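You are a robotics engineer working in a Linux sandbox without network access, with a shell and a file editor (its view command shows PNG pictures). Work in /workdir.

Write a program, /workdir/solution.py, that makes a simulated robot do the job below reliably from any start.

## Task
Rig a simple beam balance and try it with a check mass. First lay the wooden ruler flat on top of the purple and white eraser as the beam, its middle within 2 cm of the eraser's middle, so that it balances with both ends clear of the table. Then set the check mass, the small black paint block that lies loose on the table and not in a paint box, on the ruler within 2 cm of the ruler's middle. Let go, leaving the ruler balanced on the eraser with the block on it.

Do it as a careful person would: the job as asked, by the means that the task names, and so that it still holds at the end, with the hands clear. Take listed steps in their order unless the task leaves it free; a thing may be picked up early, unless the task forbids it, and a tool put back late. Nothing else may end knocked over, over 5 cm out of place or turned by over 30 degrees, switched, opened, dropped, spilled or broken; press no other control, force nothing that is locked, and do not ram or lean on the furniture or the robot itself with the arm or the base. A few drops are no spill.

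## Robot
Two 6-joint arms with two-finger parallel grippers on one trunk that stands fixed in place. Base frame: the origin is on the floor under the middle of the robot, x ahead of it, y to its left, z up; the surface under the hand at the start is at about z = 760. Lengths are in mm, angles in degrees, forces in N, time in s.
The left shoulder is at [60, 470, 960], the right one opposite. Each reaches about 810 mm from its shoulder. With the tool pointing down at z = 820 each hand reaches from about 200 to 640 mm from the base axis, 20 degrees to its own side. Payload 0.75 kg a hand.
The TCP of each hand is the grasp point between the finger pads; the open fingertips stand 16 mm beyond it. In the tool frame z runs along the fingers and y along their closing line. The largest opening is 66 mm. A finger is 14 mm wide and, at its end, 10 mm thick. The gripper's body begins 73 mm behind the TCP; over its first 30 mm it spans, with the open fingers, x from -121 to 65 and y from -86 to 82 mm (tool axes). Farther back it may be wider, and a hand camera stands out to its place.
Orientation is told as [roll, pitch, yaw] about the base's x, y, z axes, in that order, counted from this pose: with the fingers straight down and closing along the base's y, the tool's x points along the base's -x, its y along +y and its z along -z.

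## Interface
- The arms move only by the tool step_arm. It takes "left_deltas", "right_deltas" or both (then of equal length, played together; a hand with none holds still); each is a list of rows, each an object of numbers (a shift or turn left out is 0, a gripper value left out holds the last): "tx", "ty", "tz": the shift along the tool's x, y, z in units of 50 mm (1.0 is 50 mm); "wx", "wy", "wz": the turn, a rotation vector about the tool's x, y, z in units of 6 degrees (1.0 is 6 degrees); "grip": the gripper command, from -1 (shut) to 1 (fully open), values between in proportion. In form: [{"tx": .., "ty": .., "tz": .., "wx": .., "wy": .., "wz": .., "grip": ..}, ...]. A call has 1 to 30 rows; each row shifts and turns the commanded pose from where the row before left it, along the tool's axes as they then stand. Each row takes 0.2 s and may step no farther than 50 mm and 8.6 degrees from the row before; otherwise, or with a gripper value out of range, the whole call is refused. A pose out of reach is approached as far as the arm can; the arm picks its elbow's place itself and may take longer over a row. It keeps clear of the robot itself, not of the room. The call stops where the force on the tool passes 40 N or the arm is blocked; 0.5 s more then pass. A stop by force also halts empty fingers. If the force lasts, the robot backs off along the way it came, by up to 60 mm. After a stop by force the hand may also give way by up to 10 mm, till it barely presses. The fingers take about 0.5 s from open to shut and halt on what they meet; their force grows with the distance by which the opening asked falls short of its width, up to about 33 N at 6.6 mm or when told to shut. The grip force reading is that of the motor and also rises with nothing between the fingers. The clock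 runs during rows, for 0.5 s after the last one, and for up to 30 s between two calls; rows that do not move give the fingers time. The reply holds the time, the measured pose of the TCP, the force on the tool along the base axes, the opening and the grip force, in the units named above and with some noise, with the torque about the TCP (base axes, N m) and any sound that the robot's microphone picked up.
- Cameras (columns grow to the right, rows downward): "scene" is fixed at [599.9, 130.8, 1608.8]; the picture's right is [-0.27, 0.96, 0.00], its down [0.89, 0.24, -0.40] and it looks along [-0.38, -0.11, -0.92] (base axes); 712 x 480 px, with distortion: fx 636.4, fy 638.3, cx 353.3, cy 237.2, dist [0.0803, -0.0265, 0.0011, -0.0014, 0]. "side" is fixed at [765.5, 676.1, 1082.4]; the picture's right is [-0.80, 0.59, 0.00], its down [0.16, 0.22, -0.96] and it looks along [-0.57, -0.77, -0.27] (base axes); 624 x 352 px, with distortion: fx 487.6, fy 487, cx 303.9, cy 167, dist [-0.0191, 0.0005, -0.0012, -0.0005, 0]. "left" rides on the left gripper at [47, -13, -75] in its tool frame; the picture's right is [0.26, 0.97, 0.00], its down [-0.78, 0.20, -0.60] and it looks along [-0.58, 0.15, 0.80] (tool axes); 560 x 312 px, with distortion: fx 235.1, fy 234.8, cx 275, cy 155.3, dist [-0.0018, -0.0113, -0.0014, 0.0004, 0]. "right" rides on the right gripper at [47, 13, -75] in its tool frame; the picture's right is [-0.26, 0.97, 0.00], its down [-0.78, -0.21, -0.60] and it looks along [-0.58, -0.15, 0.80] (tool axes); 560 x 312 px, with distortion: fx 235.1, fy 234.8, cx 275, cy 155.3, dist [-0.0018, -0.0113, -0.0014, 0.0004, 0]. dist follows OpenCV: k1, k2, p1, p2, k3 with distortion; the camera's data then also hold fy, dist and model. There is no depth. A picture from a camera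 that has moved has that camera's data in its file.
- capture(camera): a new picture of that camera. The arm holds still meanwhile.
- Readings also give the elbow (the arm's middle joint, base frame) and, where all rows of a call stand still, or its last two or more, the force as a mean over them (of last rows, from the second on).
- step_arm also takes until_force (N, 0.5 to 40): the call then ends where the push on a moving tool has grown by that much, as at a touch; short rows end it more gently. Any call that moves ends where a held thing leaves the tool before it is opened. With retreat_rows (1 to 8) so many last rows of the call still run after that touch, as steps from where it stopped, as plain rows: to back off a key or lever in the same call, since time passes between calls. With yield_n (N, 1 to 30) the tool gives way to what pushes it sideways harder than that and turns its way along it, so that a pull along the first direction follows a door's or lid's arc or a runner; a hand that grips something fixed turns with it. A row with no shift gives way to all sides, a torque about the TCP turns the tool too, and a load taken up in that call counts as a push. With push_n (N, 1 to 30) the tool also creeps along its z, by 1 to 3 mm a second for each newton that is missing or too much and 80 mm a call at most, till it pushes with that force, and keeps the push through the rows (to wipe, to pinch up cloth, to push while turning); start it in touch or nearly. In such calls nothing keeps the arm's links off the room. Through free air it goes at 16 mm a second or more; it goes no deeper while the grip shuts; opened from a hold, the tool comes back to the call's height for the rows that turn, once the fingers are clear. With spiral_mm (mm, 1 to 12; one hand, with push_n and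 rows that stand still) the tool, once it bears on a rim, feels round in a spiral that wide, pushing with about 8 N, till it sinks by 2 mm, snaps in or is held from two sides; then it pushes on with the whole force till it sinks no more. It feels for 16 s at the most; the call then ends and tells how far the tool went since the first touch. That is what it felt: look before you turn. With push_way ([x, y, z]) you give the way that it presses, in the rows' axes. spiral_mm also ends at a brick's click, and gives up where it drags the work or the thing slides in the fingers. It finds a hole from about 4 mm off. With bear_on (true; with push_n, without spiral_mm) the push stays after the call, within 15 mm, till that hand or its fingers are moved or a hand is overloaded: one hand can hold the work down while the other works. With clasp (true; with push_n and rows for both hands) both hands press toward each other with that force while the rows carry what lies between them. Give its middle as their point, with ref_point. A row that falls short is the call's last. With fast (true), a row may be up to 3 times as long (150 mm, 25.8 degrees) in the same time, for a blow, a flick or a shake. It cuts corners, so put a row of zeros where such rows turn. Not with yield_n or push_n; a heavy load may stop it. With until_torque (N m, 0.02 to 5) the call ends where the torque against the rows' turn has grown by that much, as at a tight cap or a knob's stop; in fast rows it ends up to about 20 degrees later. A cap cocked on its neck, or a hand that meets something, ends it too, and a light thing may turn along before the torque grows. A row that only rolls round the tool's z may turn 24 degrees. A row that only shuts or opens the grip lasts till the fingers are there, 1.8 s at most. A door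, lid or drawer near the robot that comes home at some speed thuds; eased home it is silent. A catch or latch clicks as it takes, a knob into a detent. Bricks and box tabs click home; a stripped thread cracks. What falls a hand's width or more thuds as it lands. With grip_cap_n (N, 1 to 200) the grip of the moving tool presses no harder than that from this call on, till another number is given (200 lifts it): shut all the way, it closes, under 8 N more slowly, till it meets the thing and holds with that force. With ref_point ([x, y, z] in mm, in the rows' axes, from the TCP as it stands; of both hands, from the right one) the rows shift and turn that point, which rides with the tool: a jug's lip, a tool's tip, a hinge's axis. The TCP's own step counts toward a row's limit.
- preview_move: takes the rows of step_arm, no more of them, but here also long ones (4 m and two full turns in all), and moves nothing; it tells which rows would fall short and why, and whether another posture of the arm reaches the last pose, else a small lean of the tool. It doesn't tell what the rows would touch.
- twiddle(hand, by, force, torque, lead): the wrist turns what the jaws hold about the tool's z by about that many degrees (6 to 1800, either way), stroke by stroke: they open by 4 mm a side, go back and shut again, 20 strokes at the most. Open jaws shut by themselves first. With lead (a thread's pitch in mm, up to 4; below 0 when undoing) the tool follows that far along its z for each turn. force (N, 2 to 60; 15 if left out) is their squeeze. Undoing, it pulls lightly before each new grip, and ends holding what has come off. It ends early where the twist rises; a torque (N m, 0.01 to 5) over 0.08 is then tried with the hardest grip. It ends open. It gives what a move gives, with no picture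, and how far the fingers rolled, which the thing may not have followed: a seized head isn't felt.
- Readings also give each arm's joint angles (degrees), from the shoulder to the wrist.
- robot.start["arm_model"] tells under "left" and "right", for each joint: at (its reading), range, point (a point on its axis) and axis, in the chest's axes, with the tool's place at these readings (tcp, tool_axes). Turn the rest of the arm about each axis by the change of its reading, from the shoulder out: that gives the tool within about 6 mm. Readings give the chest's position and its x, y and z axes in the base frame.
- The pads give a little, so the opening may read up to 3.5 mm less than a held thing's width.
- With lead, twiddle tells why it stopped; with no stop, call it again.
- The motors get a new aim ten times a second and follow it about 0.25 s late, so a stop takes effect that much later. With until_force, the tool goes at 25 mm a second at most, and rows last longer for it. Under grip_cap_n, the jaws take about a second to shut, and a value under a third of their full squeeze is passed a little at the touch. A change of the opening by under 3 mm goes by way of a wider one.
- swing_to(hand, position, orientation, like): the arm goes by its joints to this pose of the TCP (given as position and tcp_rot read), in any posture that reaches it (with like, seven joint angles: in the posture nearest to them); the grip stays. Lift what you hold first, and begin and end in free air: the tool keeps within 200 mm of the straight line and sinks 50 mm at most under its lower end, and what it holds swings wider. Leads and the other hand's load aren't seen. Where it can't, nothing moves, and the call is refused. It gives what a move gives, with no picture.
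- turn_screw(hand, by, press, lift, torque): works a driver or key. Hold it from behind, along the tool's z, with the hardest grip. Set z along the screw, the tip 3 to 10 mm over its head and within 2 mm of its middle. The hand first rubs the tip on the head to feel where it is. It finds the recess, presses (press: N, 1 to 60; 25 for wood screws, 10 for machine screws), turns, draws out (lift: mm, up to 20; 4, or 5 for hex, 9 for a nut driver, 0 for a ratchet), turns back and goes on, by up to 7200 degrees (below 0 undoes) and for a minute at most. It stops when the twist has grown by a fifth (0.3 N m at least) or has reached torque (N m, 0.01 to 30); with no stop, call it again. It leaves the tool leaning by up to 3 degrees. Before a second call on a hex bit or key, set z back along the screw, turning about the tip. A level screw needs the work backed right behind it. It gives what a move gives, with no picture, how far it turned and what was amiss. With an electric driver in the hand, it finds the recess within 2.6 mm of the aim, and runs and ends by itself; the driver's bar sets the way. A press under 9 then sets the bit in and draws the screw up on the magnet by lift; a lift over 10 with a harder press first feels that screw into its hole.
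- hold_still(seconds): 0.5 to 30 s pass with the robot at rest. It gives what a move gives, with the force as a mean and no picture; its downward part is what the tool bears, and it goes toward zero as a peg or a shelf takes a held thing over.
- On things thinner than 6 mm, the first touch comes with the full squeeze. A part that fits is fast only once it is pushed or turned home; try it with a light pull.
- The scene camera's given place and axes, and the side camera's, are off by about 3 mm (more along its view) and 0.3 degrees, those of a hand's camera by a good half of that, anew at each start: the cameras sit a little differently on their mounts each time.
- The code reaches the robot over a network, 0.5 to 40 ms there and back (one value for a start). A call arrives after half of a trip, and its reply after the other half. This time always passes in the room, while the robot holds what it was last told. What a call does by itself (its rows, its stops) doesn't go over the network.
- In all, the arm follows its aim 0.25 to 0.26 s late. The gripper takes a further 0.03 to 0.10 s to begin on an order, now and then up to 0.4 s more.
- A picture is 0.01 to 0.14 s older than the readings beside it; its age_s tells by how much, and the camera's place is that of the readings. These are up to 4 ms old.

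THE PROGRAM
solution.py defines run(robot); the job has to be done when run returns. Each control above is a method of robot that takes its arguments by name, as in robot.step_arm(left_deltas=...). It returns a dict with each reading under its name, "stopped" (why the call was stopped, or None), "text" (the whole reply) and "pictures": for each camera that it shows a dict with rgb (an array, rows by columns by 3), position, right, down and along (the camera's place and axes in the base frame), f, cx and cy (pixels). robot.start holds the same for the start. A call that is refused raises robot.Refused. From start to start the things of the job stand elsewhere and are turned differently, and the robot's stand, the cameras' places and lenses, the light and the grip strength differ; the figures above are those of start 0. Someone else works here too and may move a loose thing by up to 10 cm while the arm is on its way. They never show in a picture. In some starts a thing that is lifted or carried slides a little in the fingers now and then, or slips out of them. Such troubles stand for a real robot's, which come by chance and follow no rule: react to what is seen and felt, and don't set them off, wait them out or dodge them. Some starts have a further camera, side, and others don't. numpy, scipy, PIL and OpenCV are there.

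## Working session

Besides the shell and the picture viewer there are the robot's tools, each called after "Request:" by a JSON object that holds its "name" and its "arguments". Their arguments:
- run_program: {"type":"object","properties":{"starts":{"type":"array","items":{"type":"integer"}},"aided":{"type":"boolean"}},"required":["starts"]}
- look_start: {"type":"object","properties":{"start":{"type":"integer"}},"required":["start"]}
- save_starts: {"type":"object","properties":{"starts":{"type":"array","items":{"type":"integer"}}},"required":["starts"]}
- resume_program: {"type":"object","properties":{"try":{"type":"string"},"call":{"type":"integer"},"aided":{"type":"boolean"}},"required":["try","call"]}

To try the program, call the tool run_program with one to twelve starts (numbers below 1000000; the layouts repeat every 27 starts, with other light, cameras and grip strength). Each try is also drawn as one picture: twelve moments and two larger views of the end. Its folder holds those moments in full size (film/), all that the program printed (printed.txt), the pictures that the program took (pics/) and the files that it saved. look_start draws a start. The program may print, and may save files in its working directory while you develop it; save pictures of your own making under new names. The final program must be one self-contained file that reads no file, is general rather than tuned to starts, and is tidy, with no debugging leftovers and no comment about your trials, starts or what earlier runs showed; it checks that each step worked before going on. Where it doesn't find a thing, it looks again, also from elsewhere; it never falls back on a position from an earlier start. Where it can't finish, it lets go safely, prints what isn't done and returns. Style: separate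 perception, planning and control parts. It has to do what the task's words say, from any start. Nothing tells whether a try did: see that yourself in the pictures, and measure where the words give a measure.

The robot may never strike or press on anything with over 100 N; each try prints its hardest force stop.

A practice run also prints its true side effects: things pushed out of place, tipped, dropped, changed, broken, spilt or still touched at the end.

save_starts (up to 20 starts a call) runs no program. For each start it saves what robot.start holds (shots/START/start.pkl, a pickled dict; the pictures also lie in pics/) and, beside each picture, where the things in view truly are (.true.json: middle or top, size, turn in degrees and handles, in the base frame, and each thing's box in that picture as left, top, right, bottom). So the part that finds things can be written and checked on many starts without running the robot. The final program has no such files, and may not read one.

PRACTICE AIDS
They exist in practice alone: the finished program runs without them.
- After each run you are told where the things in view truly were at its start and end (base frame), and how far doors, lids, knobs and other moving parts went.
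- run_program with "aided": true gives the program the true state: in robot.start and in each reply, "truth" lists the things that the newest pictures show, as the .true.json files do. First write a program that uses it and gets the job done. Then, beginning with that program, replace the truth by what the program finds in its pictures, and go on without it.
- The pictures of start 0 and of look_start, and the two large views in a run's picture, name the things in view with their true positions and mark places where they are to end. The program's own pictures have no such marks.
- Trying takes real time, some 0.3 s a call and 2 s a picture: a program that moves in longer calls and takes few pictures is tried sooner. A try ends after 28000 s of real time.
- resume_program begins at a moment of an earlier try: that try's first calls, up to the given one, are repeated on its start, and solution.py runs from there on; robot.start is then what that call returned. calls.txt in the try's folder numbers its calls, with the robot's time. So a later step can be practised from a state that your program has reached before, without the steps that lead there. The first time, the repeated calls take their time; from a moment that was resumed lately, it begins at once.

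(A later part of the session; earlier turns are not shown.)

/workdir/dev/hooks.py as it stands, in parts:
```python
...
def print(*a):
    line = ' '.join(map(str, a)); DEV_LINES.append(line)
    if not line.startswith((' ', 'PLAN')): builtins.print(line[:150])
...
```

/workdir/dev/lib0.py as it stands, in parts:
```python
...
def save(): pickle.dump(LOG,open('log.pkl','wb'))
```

View /tmp/m3.png

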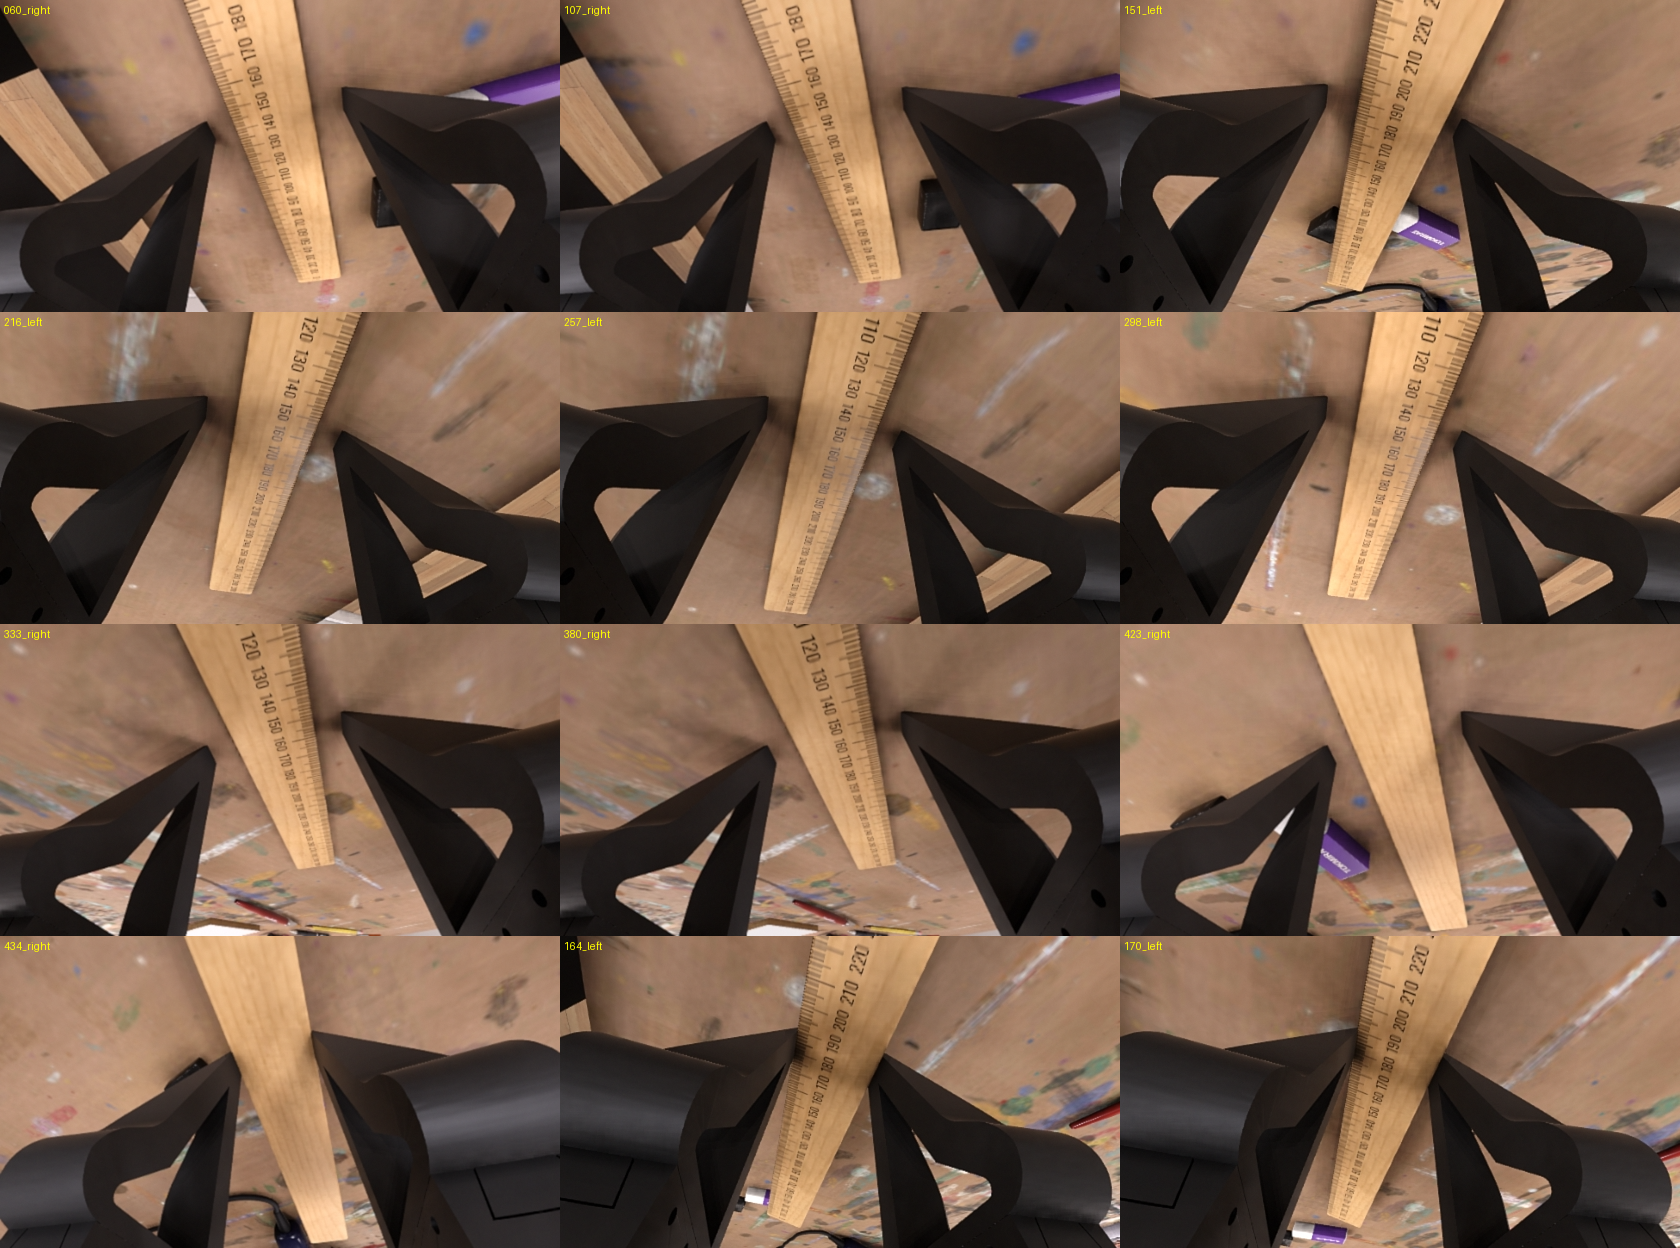

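```bash
cd /workdir && cp solution.py solution_v4.py && cp -r src src_v4 && python3 - <<'E'
import glob,re
for f in sorted(glob.glob('/workdir/runs/0*/dev.txt')):
    L=open(f).read().split('\n')
    for i,l in enumerate(L):
        if 'lost its load' in l:
            j=max(k for k in range(i) if 'HOLD' in L[k] and 'CONFIRM' in ''.join(L[max(0,k-4):k]))
            p=max(k for k in range(i) if L[k].startswith('PLAN'))
            print('=====',f.split('/')[-2],L[p][:110]); print('\n'.join(x[:190] for x in [L[j-1],L[j]]+L[max(j+1,i-4):i]))
E
```

```text
===== 007_start26 PLAN ruler left turn/offset/lean 0.0 0.0 0.0 -> eraser [385.9  94.0 773.5] 75
      TRUE ruler [410.0, 172.0, 762.0] -173.0 0
   HOLD [1.9 0.0 0.7] [-179.5   -0.1  179.5]
   . l 84.0 n 2 [419.4 170.7 766.5] [-0.8 -0.2  6.8] F [11.7, -12.0, -9.2] T [-0.24, -0.41, -0.03] gap 32.8 30.5  
      TRUE ruler [410.0, 171.0, 766.0] -173.0 1
   . l 85.8 n 5 [416.3 174.9 797.3] [0.0 0.2 6.8] F [7.9, -7.6, 0.7] T [0.23, 0.38, 0.02] gap 0.0 23.5 stopped in row 5 (left hand): the held thing left the tool; the commanded pose is now t
      TRUE ruler [405.0, 175.0, 761.0] -173.0 0
===== 008_start13 PLAN ruler left turn/offset/lean 0.0 -10.0 0.0 -> eraser [320.0 -31.4 773.5] 55
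      TRUE ruler [366.0, 99.0, 762.0] -161.0 1
   HOLD [ 9.5  0.0 -1.0] [ 179.9    0.1 -179.6]
   . l 55.1 n 2 [383.2 103.2 765.7] [ 0.0 -0.2 19.5] F [8.0, -9.3, -6.9] T [0.23, 0.08, -0.03] gap 33.1 29.8  
      TRUE ruler [366.0, 98.0, 767.0] -161.0 1
   . l 57.2 n 5 [380.9 104.9 797.1] [-0.1  0.7 19.4] F [2.7, -4.4, 0.7] T [0.31, 0.13, 0.01] gap 0.0 22.2 stopped in row 5 (left hand): the held thing left the tool; the commanded pose is no
      TRUE ruler [365.0, 101.0, 761.0] -160.0 0
===== 008_start13 PLAN ruler left turn/offset/lean 0.0 -10.0 0.0 -> eraser [320.0 -31.5 773.5] 55
      TRUE ruler [364.0, 102.0, 762.0] -161.0 0
   HOLD [11.2  0.0 -0.6] [-179.7   -0.2  179.7]
   . l 112.5 n 2 [381.4 109.8 768.2] [ 0.3 -0.1 19.2] F [-0.5, 0.7, -8.2] T [-0.22, -0.25, 0.02] gap 32.9 30.4  
      TRUE ruler [363.0, 104.0, 769.0] -161.0 0
   . l 114.5 n 5 [383.1 108.1 799.2] [-0.3 -0.4 19.2] F [1.0, -1.5, 1.3] T [0.15, 0.21, 0.02] gap 0.0 22.9 stopped in row 5 (left hand): the held thing left the tool; the commanded pose is n
      TRUE ruler [364.0, 103.0, 761.0] -162.0 0
===== 008_start13 PLAN ruler left turn/offset/lean 0.0 -10.0 0.0 -> eraser [320.0 -31.5 773.5] 55
      TRUE ruler [364.0, 103.0, 762.0] -162.0 0
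   HOLD [11.4  0.0 -0.7] [-179.4   -0.3 -179.5]
   . l 173.0 n 5 [381.6 110.9 797.0] [-0.5 -0.3 18.3] F [-0.4, 1.9, -9.0] T [-0.29, -0.2, 0.03] gap 33.3 30.9  
      TRUE ruler [363.0, 105.0, 798.0] -162.0 0
   . l 177.1 n 15 [332.1 -26.5 822.0] [-2.9  0.3 54.9] F [-0.6, 0.1, -0.1] T [0.03, 0.08, 0.02] gap 0.1 22.0 stopped in row 15 (left hand): the held thing left the tool; the commanded pose i
      TRUE ruler [318.0, -36.0, 773.0] -125.0 2
===== 008_start6 PLAN block left turn/offset/lean 180.0 0.0 5.0 -> ruler [358.1 -20.9 780.0] 118
      TRUE block [444.0, 57.0, 766.0] 30.0 0
   HOLD [3.9 0.0 5.2] [-180.0    5.7   -0.1]
   . l 1547.0 n 4 [441.4  59.0 804.3] [  0.0  -5.6 -59.2] F [2.7, -3.1, -9.3] T [-0.34, -0.19, -0.01] gap 20.0 32.6  
      TRUE block [443.0, 59.0, 799.0] 30.0 0
   . l 1548.6 n 10 [416.1  29.5 816.0] [  0.3  -6.1 -59.4] F [8.4, -11.3, 3.1] T [0.28, 0.25, 0.05] gap 0.0 25.1 stopped in row 6 (left hand): the held thing left the tool; the commanded pos
      TRUE block [425.0, 39.0, 765.0] 28.0 0
===== 011_start17 PLAN ruler right turn/offset/lean 0.0 10.0 0.0 -> eraser [441.6 -77.6 773.5] 34
      TRUE ruler [249.0, -4.0, 762.0] 84.0 0
   HOLD [-10.0   0.0  -2.2] [ 180.0    0.1 -180.0]
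   . r 100.6 n 5 [243.9 -13.7 794.3] [ 0.0  0.3 83.5] F [-0.7, 2.2, -8.8] T [0.35, -0.22, 0.01] gap 32.8 28.9  
      TRUE ruler [248.0, -6.0, 797.0] 84.0 0
   . r 103.6 n 20 [360.8 -50.5 811.1] [ 1.2 -1.5 53.2] F [10.0, 14.0, -1.4] T [-0.35, 0.11, 0.02] gap 0.1 22.4 stopped in row 13 (right hand): the held thing left the tool; the commanded pos
      TRUE ruler [363.0, -42.0, 761.0] 56.0 0
===== 011_start18 PLAN ruler left turn/offset/lean 180.0 0.0 0.0 -> eraser [350.0 130.3 773.5] 102
      TRUE ruler [283.0, 58.0, 762.0] -81.0 0
   HOLD [ 6.3  0.0 -0.4] [-179.3    1.2    1.2]
   . l 51.3 n 2 [283.3  60.0 768.0] [  0.5  -1.4 -80.4] F [1.4, -0.3, -8.9] T [-0.38, -0.3, -0.03] gap 32.9 25.0  
      TRUE ruler [283.0, 58.0, 769.0] -81.0 0
   . l 53.0 n 5 [283.2  60.3 799.1] [  0.6  -1.3 -80.5] F [5.6, -8.5, 1.7] T [0.4, 0.24, 0.02] gap 0.0 19.5 stopped in row 5 (left hand): the held thing left the tool; the commanded pose is 
      TRUE ruler [290.0, 61.0, 761.0] -81.0 0
===== 011_start35 PLAN ruler left turn/offset/lean 180.0 20.0 8.0 -> eraser [477.8  53.6 773.5] 140
      TRUE ruler [409.0, 38.0, 762.0] -80.0 0
   HOLD [-17.2   0.0   4.1] [-179.8    8.6   -0.8]
   . l 94.1 n 5 [413.2  47.0 797.3] [  0.2  -8.5 -81.1] F [-0.9, 1.4, -9.4] T [-0.35, -0.22, 0.11] gap 32.7 32.6  
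      TRUE ruler [408.0, 38.0, 796.0] -80.0 1
   . l 97.9 n 17 [465.8  57.5 827.1] [ -0.2 -10.9 -42.4] F [3.2, -3.7, -0.2] T [-0.01, -0.16, 0.03] gap 0.0 25.8 stopped in row 17 (left hand): the held thing left the tool; the commanded po
      TRUE ruler [452.0, 53.0, 772.0] -53.0 8
```

```bash
cd /workdir && ls runs/013_start6016/pics | grep png | sed 's/.png//' | tr '\n' ' '; python3 - <<'E'
from PIL import Image, ImageDraw
import glob,os
runs=sorted(glob.glob('runs/013_*'))+sorted(glob.glob('runs/014_*'))
W,H=448,250
im=Image.new('RGB',(W*4,H*5))
def pics(r): return sorted(glob.glob(r+'/pics/*.png'),key=lambda f:int(os.path.basename(f).split('_')[0]))
tiles=[(r[5:],pics(r)[-1]) for r in runs]
for r in ('runs/013_start8022','runs/014_start15016'):
    sc=[f for f in pics(r) if 'scene' in f]
    tiles+=[(r[5:]+' '+os.path.basename(f),f) for f in (sc[1],sc[3],sc[4])]
for i,(n,f) in enumerate(tiles):
    p=Image.open(f).convert('RGB').resize((W,H)); ImageDraw.Draw(p).text((4,4),n,fill=(255,255,0)); im.paste(p,(i%4*W,i//4*H))
im.save('/tmp/m4.png')
E
```

```text
000_left 000_right 000_scene 000_side 006_scene 010_left 011_scene 020_left 021_scene 031_left 032_scene 054_scene 058_left 059_scene 064_left 065_scene 077_left 078_scene 088_left 089_scene 093_left 094_scene 118_scene 122_left 123_left 124_left 130_right 131_right 141_right 165_right 174_right 175_scene 179_right 180_scene 200_scene 203_left 204_left 205_left 209_left 215_left 238_left 245_left 246_scene 250_left 251_scene 272_scene 275_left 276_left 277_left 
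```

View /tmp/m4.png

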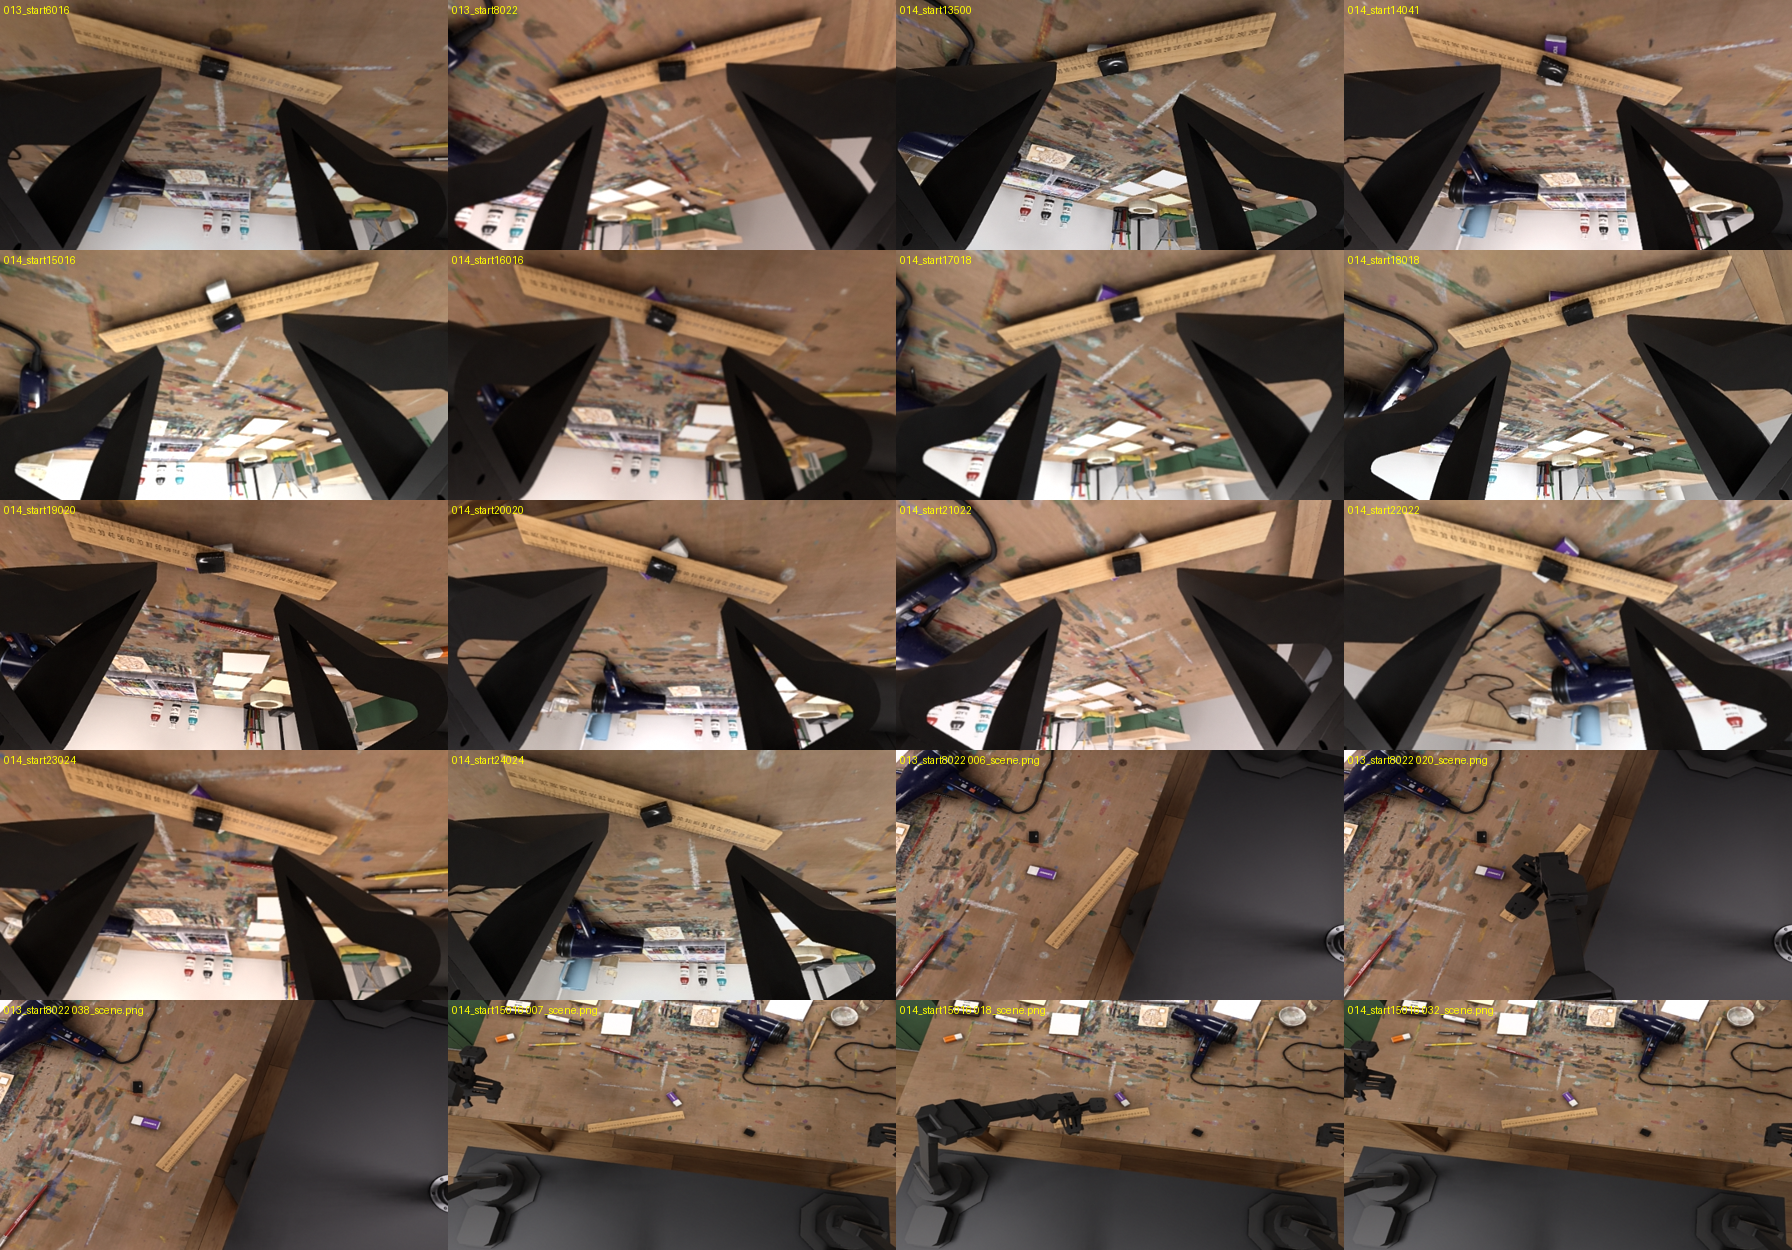

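Request:
{"name": "run_program", "arguments": {"starts": [27023,28104,29185,30242,31326,32410,33494,34578,35666,36727,37811,38895]}}

```text
start 27023: the program ran to its end; ended at 291 s after 199 calls; force stops 0; side effects: none; picture: runs/015_start27023/film.png
truly, at the start (base frame, mm): ruler middle [296.0, 37.0, 761.0], turned -77.0 degrees; eraser middle [396.0, 137.0, 766.0], turned -30.0 degrees; lamp black paint pan middle [458.0, -173.0, 765.0], turned 38.0 degrees; dryer heat switch middle [653.0, -145.0, 801.0], slid to 16.0 (shut 0.0, open 16.0); wide wash brush middle [600.0, 330.0, 765.0], turned 78.0 degrees; dryer speed switch middle [672.0, -149.0, 805.0], slid to -0.0 (shut 0.0, open 16.0); cool shot button middle [705.0, -138.0, 791.0], slid to -0.0 (shut 0.0, open 4.0)
truly, at the end (base frame, mm): ruler middle [396.0, 139.0, 773.0], turned -41.0 degrees; eraser middle [396.0, 137.0, 766.0], turned -30.0 degrees; lamp black paint pan middle [395.0, 138.0, 779.0], turned 48.0 degrees; pencil middle [600.0, 530.0, 764.0], turned -78.0 degrees; dryer cord middle [642.0, -521.0, 766.0]; wide wash brush middle [600.0, 330.0, 765.0], turned 78.0 degrees; pen middle [650.0, 520.0, 765.0], turned -85.0 degrees; eraser middle [600.0, 700.0, 766.0], turned -60.0 degrees
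truly, parts that move: dryer heat switch slides from 0 (shut) to 16 (open) mm: 16 at the start, 16 to 16 on the way, 16 at the end; dryer speed switch slides from 0 (shut) to 16 (open) mm: -0 at the start, -0 to -0 on the way, -0 at the end; cool shot button slides from 0 (shut) to 4 (open) mm: -0 at the start, -0 to -0 on the way, -0 at the end; dryer filter lid turns from 0 (shut) to 110 (open) degrees: -0 at the start, -0 to -0 on the way, -0 at the end
Done: the ruler is balanced 2 mm off the eraser's middle, with the block 2 mm off its own.

start 28104: the program ran to its end; ended at 338 s after 225 calls; force stops 0; side effects: none; picture: runs/015_start28104/film.png
truly, at the start (base frame, mm): ruler middle [293.0, 87.0, 761.0], turned -90.0 degrees; eraser middle [377.0, 165.0, 766.0], turned -30.0 degrees; lamp black paint pan middle [481.0, -78.0, 765.0], turned -124.0 degrees; wide wash brush middle [600.0, 330.0, 765.0], turned 78.0 degrees; dryer heat switch middle [653.0, -145.0, 801.0], slid to 16.0 (shut 0.0, open 16.0); dryer speed switch middle [672.0, -149.0, 805.0], slid to -0.0 (shut 0.0, open 16.0); cool shot button middle [705.0, -138.0, 791.0], slid to -0.0 (shut 0.0, open 4.0)
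truly, at the end (base frame, mm): ruler middle [377.0, 165.0, 773.0], turned -55.0 degrees; eraser middle [377.0, 165.0, 766.0], turned -30.0 degrees; lamp black paint pan middle [374.0, 167.0, 779.0], turned -146.0 degrees; pencil middle [600.0, 530.0, 764.0], turned -78.0 degrees; dryer cord middle [642.0, -521.0, 766.0]; pen middle [650.0, 520.0, 765.0], turned -85.0 degrees; eraser middle [600.0, 700.0, 766.0], turned -60.0 degrees; wide wash brush middle [600.0, 330.0, 765.0], turned 78.0 degrees
truly, parts that move: dryer heat switch slides from 0 (shut) to 16 (open) mm: 16 at the start, 16 to 16 on the way, 16 at the end; dryer speed switch slides from 0 (shut) to 16 (open) mm: -0 at the start, -0 to -0 on the way, -0 at the end; cool shot button slides from 0 (shut) to 4 (open) mm: -0 at the start, -0 to -0 on the way, -0 at the end; dryer filter lid turns from 0 (shut) to 110 (open) degrees: -0 at the start, -0 to -0 on the way, -0 at the end
Looking again: the ruler is not where it was seen.
Done: the ruler is balanced 1 mm off the eraser's middle, with the block 3 mm off its own.

start 29185: the program ran to its end; ended at 328 s after 223 calls; force stops 0; side effects: none; picture: runs/015_start29185/film.png
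truly, at the start (base frame, mm): ruler middle [326.0, 126.0, 761.0], turned -91.0 degrees; eraser middle [425.0, 126.0, 766.0], turned 76.0 degrees; lamp black paint pan middle [362.0, -185.0, 765.0], turned 36.0 degrees; wide wash brush middle [600.0, 330.0, 765.0], turned 78.0 degrees; dryer heat switch middle [652.0, -145.0, 801.0], slid to 16.0 (shut 0.0, open 16.0); dryer speed switch middle [672.0, -149.0, 805.0], slid to -0.0 (shut 0.0, open 16.0); white painting panel middle [725.0, 335.0, 765.0], turned -86.0 degrees; cool shot button middle [705.0, -139.0, 791.0], slid to -0.0 (shut 0.0, open 4.0)
truly, at the end (base frame, mm): ruler middle [426.0, 127.0, 773.0], turned -109.0 degrees; eraser middle [425.0, 126.0, 766.0], turned 76.0 degrees; lamp black paint pan middle [424.0, 125.0, 779.0], turned 10.0 degrees; pencil middle [600.0, 530.0, 764.0], turned -78.0 degrees; wide wash brush middle [600.0, 330.0, 765.0], turned 78.0 degrees; dryer cord middle [642.0, -521.0, 766.0]; pen middle [650.0, 520.0, 765.0], turned -85.0 degrees
truly, parts that move: dryer heat switch slides from 0 (shut) to 16 (open) mm: 16 at the start, 16 to 16 on the way, 16 at the end; dryer speed switch slides from 0 (shut) to 16 (open) mm: -0 at the start, -0 to -0 on the way, -0 at the end; cool shot button slides from 0 (shut) to 4 (open) mm: -0 at the start, -0 to -0 on the way, -0 at the end; dryer filter lid turns from 0 (shut) to 110 (open) degrees: -0 at the start, -0 to -0 on the way, -0 at the end
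Looking again: the ruler is not where it was seen.
Done: the ruler is balanced 1 mm off the eraser's middle, with the block 1 mm off its own.

start 30242: the program ran to its end; ended at 340 s after 232 calls; force stops 0; side effects: none; picture: runs/015_start30242/film.png
truly, at the start (base frame, mm): ruler middle [377.0, 104.0, 761.0], turned -102.0 degrees; eraser middle [478.0, 99.0, 766.0], turned 176.0 degrees; lamp black paint pan middle [433.0, -121.0, 765.0], turned -101.0 degrees; wide wash brush middle [650.0, 280.0, 765.0], turned 78.0 degrees; dryer heat switch middle [702.0, -195.0, 801.0], slid to 16.0 (shut 0.0, open 16.0); dryer speed switch middle [722.0, -199.0, 805.0], slid to -0.0 (shut 0.0, open 16.0); white painting panel middle [775.0, 285.0, 765.0], turned -86.0 degrees
truly, at the end (base frame, mm): ruler middle [478.0, 98.0, 773.0], turned -48.0 degrees; eraser middle [478.0, 99.0, 766.0], turned 176.0 degrees; lamp black paint pan middle [479.0, 99.0, 779.0], turned -138.0 degrees; pencil middle [650.0, 480.0, 764.0], turned -78.0 degrees
truly, parts that move: dryer heat switch slides from 0 (shut) to 16 (open) mm: 16 at the start, 16 to 16 on the way, 16 at the end; dryer speed switch slides from 0 (shut) to 16 (open) mm: -0 at the start, -0 to -0 on the way, -0 at the end; cool shot button slides from 0 (shut) to 4 (open) mm: -0 at the start, -0 to -0 on the way, -0 at the end; dryer filter lid turns from 0 (shut) to 110 (open) degrees: -0 at the start, -0 to -0 on the way, -0 at the end
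Looking again: the ruler is not where it was seen.
Done: the ruler is balanced 1 mm off the eraser's middle, with the block 1 mm off its own.

start 31326: the program ran to its end; ended at 203 s after 131 calls; force stops 0; side effects: none; picture: runs/015_start31326/film.png
truly, at the start (base frame, mm): ruler middle [262.0, -2.0, 761.0], turned 81.0 degrees; eraser middle [358.0, -22.0, 766.0], turned 121.0 degrees; lamp black paint pan middle [334.0, -153.0, 765.0], turned -32.0 degrees; dryer heat switch middle [602.0, -145.0, 801.0], slid to 16.0 (shut 0.0, open 16.0); dryer speed switch middle [622.0, -149.0, 805.0], slid to -0.0 (shut 0.0, open 16.0); cool shot button middle [655.0, -139.0, 791.0], slid to -0.0 (shut 0.0, open 4.0); wide wash brush middle [550.0, 330.0, 765.0], turned 78.0 degrees; dryer filter lid middle [675.0, -236.0, 807.0], turned to -0.0 degrees (shut 0.0, open 110.0); hair dryer middle [656.0, -105.0, 806.0], turned -114.0 degrees; brain painting middle [765.0, 33.0, 761.0]; white painting panel middle [675.0, 335.0, 765.0], turned -86.0 degrees; flat brush middle [740.0, -119.0, 764.0], turned 3.0 degrees; dryer cord middle [592.0, -521.0, 766.0]; stiff bristle brush middle [730.0, -360.0, 765.0], turned -15.0 degrees
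truly, at the end (base frame, mm): ruler middle [360.0, -21.0, 773.0], turned 27.0 degrees; eraser middle [358.0, -22.0, 766.0], turned 121.0 degrees; lamp black paint pan middle [360.0, -20.0, 779.0], turned -59.0 degrees; pencil middle [550.0, 530.0, 764.0], turned -78.0 degrees; pen middle [600.0, 520.0, 765.0], turned -85.0 degrees; dryer cord middle [592.0, -521.0, 766.0]; eraser middle [550.0, 700.0, 766.0], turned -60.0 degrees; wide wash brush middle [550.0, 330.0, 765.0], turned 78.0 degrees; marker pen middle [665.0, 520.0, 769.0], turned -98.0 degrees
truly, parts that move: dryer heat switch slides from 0 (shut) to 16 (open) mm: 16 at the start, 16 to 16 on the way, 16 at the end; dryer speed switch slides from 0 (shut) to 16 (open) mm: -0 at the start, -0 to -0 on the way, -0 at the end; cool shot button slides from 0 (shut) to 4 (open) mm: -0 at the start, -0 to -0 on the way, -0 at the end; dryer filter lid turns from 0 (shut) to 110 (open) degrees: -0 at the start, -0 to -0 on the way, -0 at the end
Done: the ruler is balanced 2 mm off the eraser's middle, with the block 1 mm off its own.

start 32410: the program ran to its end; ended at 203 s after 132 calls; force stops 0; side effects: none; picture: runs/015_start32410/film.png
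truly, at the start (base frame, mm): ruler middle [371.0, 189.0, 761.0], turned -16.0 degrees; eraser middle [288.0, 111.0, 766.0], turned -179.0 degrees; lamp black paint pan middle [332.0, -171.0, 765.0], turned -74.0 degrees; wide wash brush middle [600.0, 330.0, 765.0], turned 78.0 degrees; dryer heat switch middle [652.0, -145.0, 801.0], slid to 16.0 (shut 0.0, open 16.0); white painting panel middle [725.0, 335.0, 765.0], turned -86.0 degrees; dryer speed switch middle [672.0, -149.0, 805.0], slid to -0.0 (shut 0.0, open 16.0); pen middle [650.0, 520.0, 765.0], turned -85.0 degrees; cool shot button middle [705.0, -139.0, 791.0], slid to -0.0 (shut 0.0, open 4.0)
truly, at the end (base frame, mm): ruler middle [289.0, 112.0, 773.0], turned -69.0 degrees; eraser middle [288.0, 111.0, 766.0], turned -179.0 degrees; lamp black paint pan middle [290.0, 112.0, 779.0], turned -13.0 degrees; pencil middle [600.0, 530.0, 764.0], turned -78.0 degrees; dryer cord middle [642.0, -521.0, 766.0]; pen middle [650.0, 520.0, 765.0], turned -85.0 degrees; eraser middle [600.0, 700.0, 766.0], turned -60.0 degrees; wide wash brush middle [600.0, 330.0, 765.0], turned 78.0 degrees
truly, parts that move: dryer heat switch slides from 0 (shut) to 16 (open) mm: 16 at the start, 16 to 16 on the way, 16 at the end; dryer speed switch slides from 0 (shut) to 16 (open) mm: -0 at the start, -0 to -0 on the way, -0 at the end; cool shot button slides from 0 (shut) to 4 (open) mm: -0 at the start, -0 to -0 on the way, -0 at the end; dryer filter lid turns from 0 (shut) to 110 (open) degrees: -0 at the start, -0 to -0 on the way, -0 at the end
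Done: the ruler is balanced 1 mm off the eraser's middle, with the block 3 mm off its own.

start 33494: the program ran to its end; ended at 338 s after 224 calls; force stops 0; side effects: none; picture: runs/015_start33494/film.png
truly, at the start (base frame, mm): ruler middle [363.0, 183.0, 761.0], turned 71.0 degrees; eraser middle [496.0, 67.0, 766.0], turned -52.0 degrees; lamp black paint pan middle [399.0, -167.0, 765.0], turned 9.0 degrees; dryer heat switch middle [703.0, -145.0, 801.0], slid to 16.0 (shut 0.0, open 16.0); wide wash brush middle [650.0, 330.0, 765.0], turned 78.0 degrees
truly, at the end (base frame, mm): ruler middle [497.0, 69.0, 773.0], turned -42.0 degrees; eraser middle [496.0, 67.0, 766.0], turned -52.0 degrees; lamp black paint pan middle [497.0, 70.0, 779.0], turned 48.0 degrees; pencil middle [650.0, 530.0, 764.0], turned -78.0 degrees
truly, parts that move: dryer heat switch slides from 0 (shut) to 16 (open) mm: 16 at the start, 16 to 16 on the way, 16 at the end; dryer speed switch slides from 0 (shut) to 16 (open) mm: -0 at the start, -0 to -0 on the way, -0 at the end; cool shot button slides from 0 (shut) to 4 (open) mm: -0 at the start, -0 to -0 on the way, -0 at the end; dryer filter lid turns from 0 (shut) to 110 (open) degrees: -0 at the start, -0 to -0 on the way, -0 at the end
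Looking again: the ruler is not where it was seen.
Done: the ruler is balanced 1 mm off the eraser's middle, with the block 3 mm off its own.

start 34578: the program ran to its end; ended at 380 s after 271 calls; force stops 0; side effects: none; picture: runs/015_start34578/film.png
truly, at the start (base frame, mm): ruler middle [284.0, 61.0, 761.0], turned -82.0 degrees; eraser middle [351.0, 124.0, 766.0], turned -87.0 degrees; lamp black paint pan middle [485.0, -118.0, 765.0], turned 173.0 degrees; dryer heat switch middle [652.0, -195.0, 801.0], slid to 16.0 (shut 0.0, open 16.0); wide wash brush middle [600.0, 280.0, 765.0], turned 78.0 degrees; dryer speed switch middle [672.0, -199.0, 805.0], slid to -0.0 (shut 0.0, open 16.0); cool shot button middle [705.0, -189.0, 791.0], slid to -0.0 (shut 0.0, open 4.0); dryer filter lid middle [725.0, -286.0, 807.0], turned to -0.0 degrees (shut 0.0, open 110.0); hair dryer middle [706.0, -155.0, 806.0], turned -114.0 degrees; white painting panel middle [725.0, 285.0, 765.0], turned -86.0 degrees; pencil middle [600.0, 480.0, 764.0], turned -78.0 degrees
truly, at the end (base frame, mm): ruler middle [349.0, 127.0, 773.0], turned -77.0 degrees; eraser middle [351.0, 124.0, 766.0], turned -87.0 degrees; lamp black paint pan middle [348.0, 126.0, 779.0], turned -162.0 degrees; pencil middle [600.0, 480.0, 764.0], turned -78.0 degrees; eraser middle [600.0, 650.0, 766.0], turned -60.0 degrees; dryer cord middle [642.0, -571.0, 766.0]; pen middle [650.0, 470.0, 765.0], turned -85.0 degrees
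truly, parts that move: dryer heat switch slides from 0 (shut) to 16 (open) mm: 16 at the start, 16 to 16 on the way, 16 at the end; dryer speed switch slides from 0 (shut) to 16 (open) mm: -0 at the start, -0 to -0 on the way, -0 at the end; cool shot button slides from 0 (shut) to 4 (open) mm: -0 at the start, -0 to -0 on the way, -0 at the end; dryer filter lid turns from 0 (shut) to 110 (open) degrees: -0 at the start, -0 to -0 on the way, -0 at the end
Looking again: the left hand has lost its load.
Done: the ruler is balanced 4 mm off the eraser's middle, with the block 2 mm off its own.

start 35666: the program ran to its end; ended at 311 s after 203 calls; force stops 0; side effects: none; picture: runs/015_start35666/film.png
truly, at the start (base frame, mm): ruler middle [366.0, 221.0, 761.0], turned -175.0 degrees; eraser middle [377.0, 95.0, 766.0], turned -89.0 degrees; lamp black paint pan middle [350.0, -166.0, 765.0], turned -163.0 degrees; wide wash brush middle [600.0, 330.0, 765.0], turned 78.0 degrees; dryer heat switch middle [653.0, -145.0, 801.0], slid to 16.0 (shut 0.0, open 16.0); dryer speed switch middle [672.0, -149.0, 805.0], slid to -0.0 (shut 0.0, open 16.0); cool shot button middle [705.0, -138.0, 791.0], slid to -0.0 (shut 0.0, open 4.0)
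truly, at the end (base frame, mm): ruler middle [381.0, 95.0, 773.0], turned -105.0 degrees; eraser middle [377.0, 95.0, 766.0], turned -89.0 degrees; lamp black paint pan middle [381.0, 93.0, 779.0], turned -29.0 degrees; pencil middle [600.0, 530.0, 764.0], turned -78.0 degrees; dryer cord middle [642.0, -521.0, 766.0]; wide wash brush middle [600.0, 330.0, 765.0], turned 78.0 degrees; pen middle [650.0, 520.0, 765.0], turned -85.0 degrees
truly, parts that move: dryer heat switch slides from 0 (shut) to 16 (open) mm: 16 at the start, 16 to 16 on the way, 16 at the end; dryer speed switch slides from 0 (shut) to 16 (open) mm: -0 at the start, -0 to -0 on the way, -0 at the end; cool shot button slides from 0 (shut) to 4 (open) mm: -0 at the start, -0 to -0 on the way, -0 at the end; dryer filter lid turns from 0 (shut) to 110 (open) degrees: -0 at the start, -0 to -0 on the way, -0 at the end
Looking again: the left hand has lost its load.
Looking again: the left hand has lost its load.
Done: the ruler is balanced 3 mm off the eraser's middle, with the block 1 mm off its own.

start 36727: the program ran to its end; ended at 293 s after 205 calls; force stops 0; side effects: none; picture: runs/015_start36727/film.png
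truly, at the start (base frame, mm): ruler middle [396.0, 188.0, 761.0], turned -95.0 degrees; eraser middle [479.0, 88.0, 766.0], turned -139.0 degrees; lamp black paint pan middle [341.0, -158.0, 765.0], turned -169.0 degrees; wide wash brush middle [650.0, 380.0, 765.0], turned 78.0 degrees; dryer heat switch middle [703.0, -95.0, 801.0], slid to 16.0 (shut 0.0, open 16.0); dryer speed switch middle [722.0, -99.0, 805.0], slid to -0.0 (shut 0.0, open 16.0)
truly, at the end (base frame, mm): ruler middle [481.0, 89.0, 773.0], turned 175.0 degrees; eraser middle [479.0, 88.0, 766.0], turned -139.0 degrees; lamp black paint pan middle [482.0, 87.0, 779.0], turned -111.0 degrees; pencil middle [650.0, 580.0, 764.0], turned -78.0 degrees
truly, parts that move: dryer heat switch slides from 0 (shut) to 16 (open) mm: 16 at the start, 16 to 16 on the way, 16 at the end; dryer speed switch slides from 0 (shut) to 16 (open) mm: -0 at the start, -0 to -0 on the way, -0 at the end; dryer filter lid turns from 0 (shut) to 110 (open) degrees: -0 at the start, -0 to -0 on the way, -0 at the end
Done: the ruler is balanced 2 mm off the eraser's middle, with the block 3 mm off its own.

start 37811: the program ran to its end; ended at 477 s after 337 calls; force stops 0; side effects: none; picture: runs/015_start37811/film.png
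truly, at the start (base frame, mm): ruler middle [321.0, -18.0, 761.0], turned -87.0 degrees; eraser middle [385.0, 122.0, 766.0], turned 46.0 degrees; lamp black paint pan middle [453.0, -50.0, 765.0], turned 168.0 degrees; dryer heat switch middle [652.0, -145.0, 801.0], slid to 16.0 (shut 0.0, open 16.0); dryer speed switch middle [672.0, -149.0, 805.0], slid to -0.0 (shut 0.0, open 16.0); cool shot button middle [705.0, -139.0, 791.0], slid to -0.0 (shut 0.0, open 4.0); dryer filter lid middle [725.0, -236.0, 807.0], turned to -0.0 degrees (shut 0.0, open 110.0); hair dryer middle [706.0, -105.0, 806.0], turned -114.0 degrees; wide wash brush middle [600.0, 330.0, 765.0], turned 78.0 degrees; flat brush middle [790.0, -119.0, 764.0], turned 3.0 degrees
truly, at the end (base frame, mm): ruler middle [383.0, 123.0, 773.0], turned 11.0 degrees; eraser middle [385.0, 122.0, 766.0], turned 46.0 degrees; lamp black paint pan middle [382.0, 124.0, 779.0], turned 105.0 degrees; wide wash brush middle [600.0, 330.0, 765.0], turned 78.0 degrees; dryer cord middle [642.0, -521.0, 766.0]
truly, parts that move: dryer heat switch slides from 0 (shut) to 16 (open) mm: 16 at the start, 16 to 16 on the way, 16 at the end; dryer speed switch slides from 0 (shut) to 16 (open) mm: -0 at the start, -0 to -0 on the way, -0 at the end; cool shot button slides from 0 (shut) to 4 (open) mm: -0 at the start, -0 to -0 on the way, -0 at the end; dryer filter lid turns from 0 (shut) to 110 (open) degrees: -0 at the start, -0 to -0 on the way, -0 at the end
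Looking again: the ruler is not where it was seen.
Looking again: the left hand has lost its load.
Done: the ruler is balanced 2 mm off the eraser's middle, with the block 1 mm off its own.

start 38895: the program ran to its end; ended at 282 s after 200 calls; force stops 0; side effects: none; picture: runs/015_start38895/film.png
truly, at the start (base frame, mm): ruler middle [289.0, 36.0, 761.0], turned 100.0 degrees; eraser middle [366.0, 139.0, 766.0], turned -123.0 degrees; lamp black paint pan middle [379.0, -94.0, 765.0], turned -84.0 degrees; dryer heat switch middle [652.0, -195.0, 801.0], slid to 16.0 (shut 0.0, open 16.0); dryer speed switch middle [672.0, -199.0, 805.0], slid to -0.0 (shut 0.0, open 16.0); wide wash brush middle [600.0, 280.0, 765.0], turned 78.0 degrees; cool shot button middle [705.0, -189.0, 791.0], slid to -0.0 (shut 0.0, open 4.0)
truly, at the end (base frame, mm): ruler middle [366.0, 139.0, 773.0], turned 61.0 degrees; eraser middle [366.0, 139.0, 766.0], turned -123.0 degrees; lamp black paint pan middle [368.0, 139.0, 779.0], turned -34.0 degrees; pencil middle [600.0, 480.0, 764.0], turned -78.0 degrees; pen middle [650.0, 470.0, 765.0], turned -85.0 degrees; dryer cord middle [642.0, -571.0, 766.0]
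truly, parts that move: dryer heat switch slides from 0 (shut) to 16 (open) mm: 16 at the start, 16 to 16 on the way, 16 at the end; dryer speed switch slides from 0 (shut) to 16 (open) mm: -0 at the start, -0 to -0 on the way, -0 at the end; cool shot button slides from 0 (shut) to 4 (open) mm: -0 at the start, -0 to -0 on the way, -0 at the end; dryer filter lid turns from 0 (shut) to 110 (open) degrees: -0 at the start, -0 to -0 on the way, -0 at the end
Done: the ruler is balanced 1 mm off the eraser's middle, with the block 3 mm off its own.
```

```bash
cd /workdir && md5sum solution.py solution_v4.py runs/015_start38895/solution.py; grep -nE "open\(|pickle|DEV|truth|import " solution.py; grep -c 'lost its load' runs/01[345]_*/printed.txt | grep -v ':0'; grep -c 'not where' runs/01[345]_*/printed.txt | grep -v ':0'; for s in 34578 35666 37811; do ls runs/015_start$s/pics | grep png | sed 's/.png//' | tr '\n' ' '; echo; echo; done; python3 - <<'E'
from PIL import Image, ImageDraw
import glob,os
runs=sorted(glob.glob('runs/015_*'))
W,H=448,250
im=Image.new('RGB',(W*4,H*6))
def pics(r): return sorted(glob.glob(r+'/pics/*.png'),key=lambda f:int(os.path.basename(f).split('_')[0]))
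num=lambda f:int(os.path.basename(f).split('_')[0])
tiles=[(r[5:],pics(r)[-1]) for r in runs]
for s in (28104,29185,30242,33494,37811):
    P=pics(f'runs/015_start{s}'); sv=[f for a,f in zip(P,P[1:]) if 'scene' in f and num(f)>0 and num(a)!=num(f)-1]
    tiles+=[(f'{s} '+os.path.basename(f),f) for f in sv[:2]]
for i,(n,f) in enumerate(tiles):
    p=Image.open(f).convert('RGB').resize((W,H)); ImageDraw.Draw(p).text((4,4),n,fill=(255,255,0)); im.paste(p,(i%4*W,i//4*H))
im.save('/tmp/m5.png')
E
```

```text
9e4626832cf941f3dc140e4a037bd002  solution.py
9e4626832cf941f3dc140e4a037bd002  solution_v4.py
9e4626832cf941f3dc140e4a037bd002  runs/015_start38895/solution.py
10:from copy import copy
11:from dataclasses import dataclass, replace
12:from itertools import cycle, islice
14:import cv2
15:import numpy as np
16:from scipy.spatial.transform import Rotation
runs/013_start6016/printed.txt:1
runs/014_start13500/printed.txt:2
runs/014_start21022/printed.txt:7
runs/014_start24024/printed.txt:2
runs/015_start34578/printed.txt:1
runs/015_start35666/printed.txt:2
runs/015_start37811/printed.txt:1
runs/013_start8022/printed.txt:1
runs/014_start15016/printed.txt:1
runs/014_start21022/printed.txt:1
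runs/014_start24024/printed.txt:1
runs/015_start28104/printed.txt:1
runs/015_start29185/printed.txt:1
runs/015_start30242/printed.txt:1
runs/015_start33494/printed.txt:1
runs/015_start37811/printed.txt:1
000_left 000_right 000_scene 000_side 006_scene 010_left 011_scene 016_left 017_scene 030_left 031_scene 057_scene 061_left 062_left 063_left 068_left 069_scene 074_left 075_scene 088_left 089_scene 099_left 100_scene 105_left 106_scene 129_scene 133_left 134_left 135_left 141_right 149_right 172_right 179_right 180_scene 184_right 185_scene 208_scene 211_left 212_left 213_left 217_left 223_left 254_left 261_left 262_scene 266_left 267_scene 290_scene 293_left 294_left 295_left 

000_left 000_right 000_scene 000_side 006_scene 010_left 011_scene 016_left 017_scene 027_left 028_scene 042_scene 046_left 047_scene 052_left 053_scene 063_left 064_scene 079_scene 083_left 084_scene 090_left 091_scene 102_left 103_scene 111_left 112_scene 115_left 116_scene 143_scene 147_left 148_left 149_left 150_left 156_right 164_right 180_right 189_right 190_right 191_scene 194_right 195_scene 220_scene 223_left 224_left 225_left 

000_left 000_right 000_scene 000_side 007_scene 011_left 012_scene 018_left 019_scene 037_scene 041_right 042_scene 047_right 048_scene 061_right 062_scene 071_right 072_scene 077_right 078_scene 104_scene 108_left 109_scene 114_left 115_scene 131_left 132_scene 156_scene 160_left 161_scene 167_left 168_scene 180_left 181_scene 192_left 193_scene 198_left 199_scene 218_scene 221_left 222_left 223_left 229_right 234_right 255_right 264_right 265_scene 269_right 270_scene 290_scene 293_left 294_left 295_left 300_left 305_left 327_left 334_left 335_scene 339_left 340_scene 358_scene 361_left 362_left 363_left 
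```

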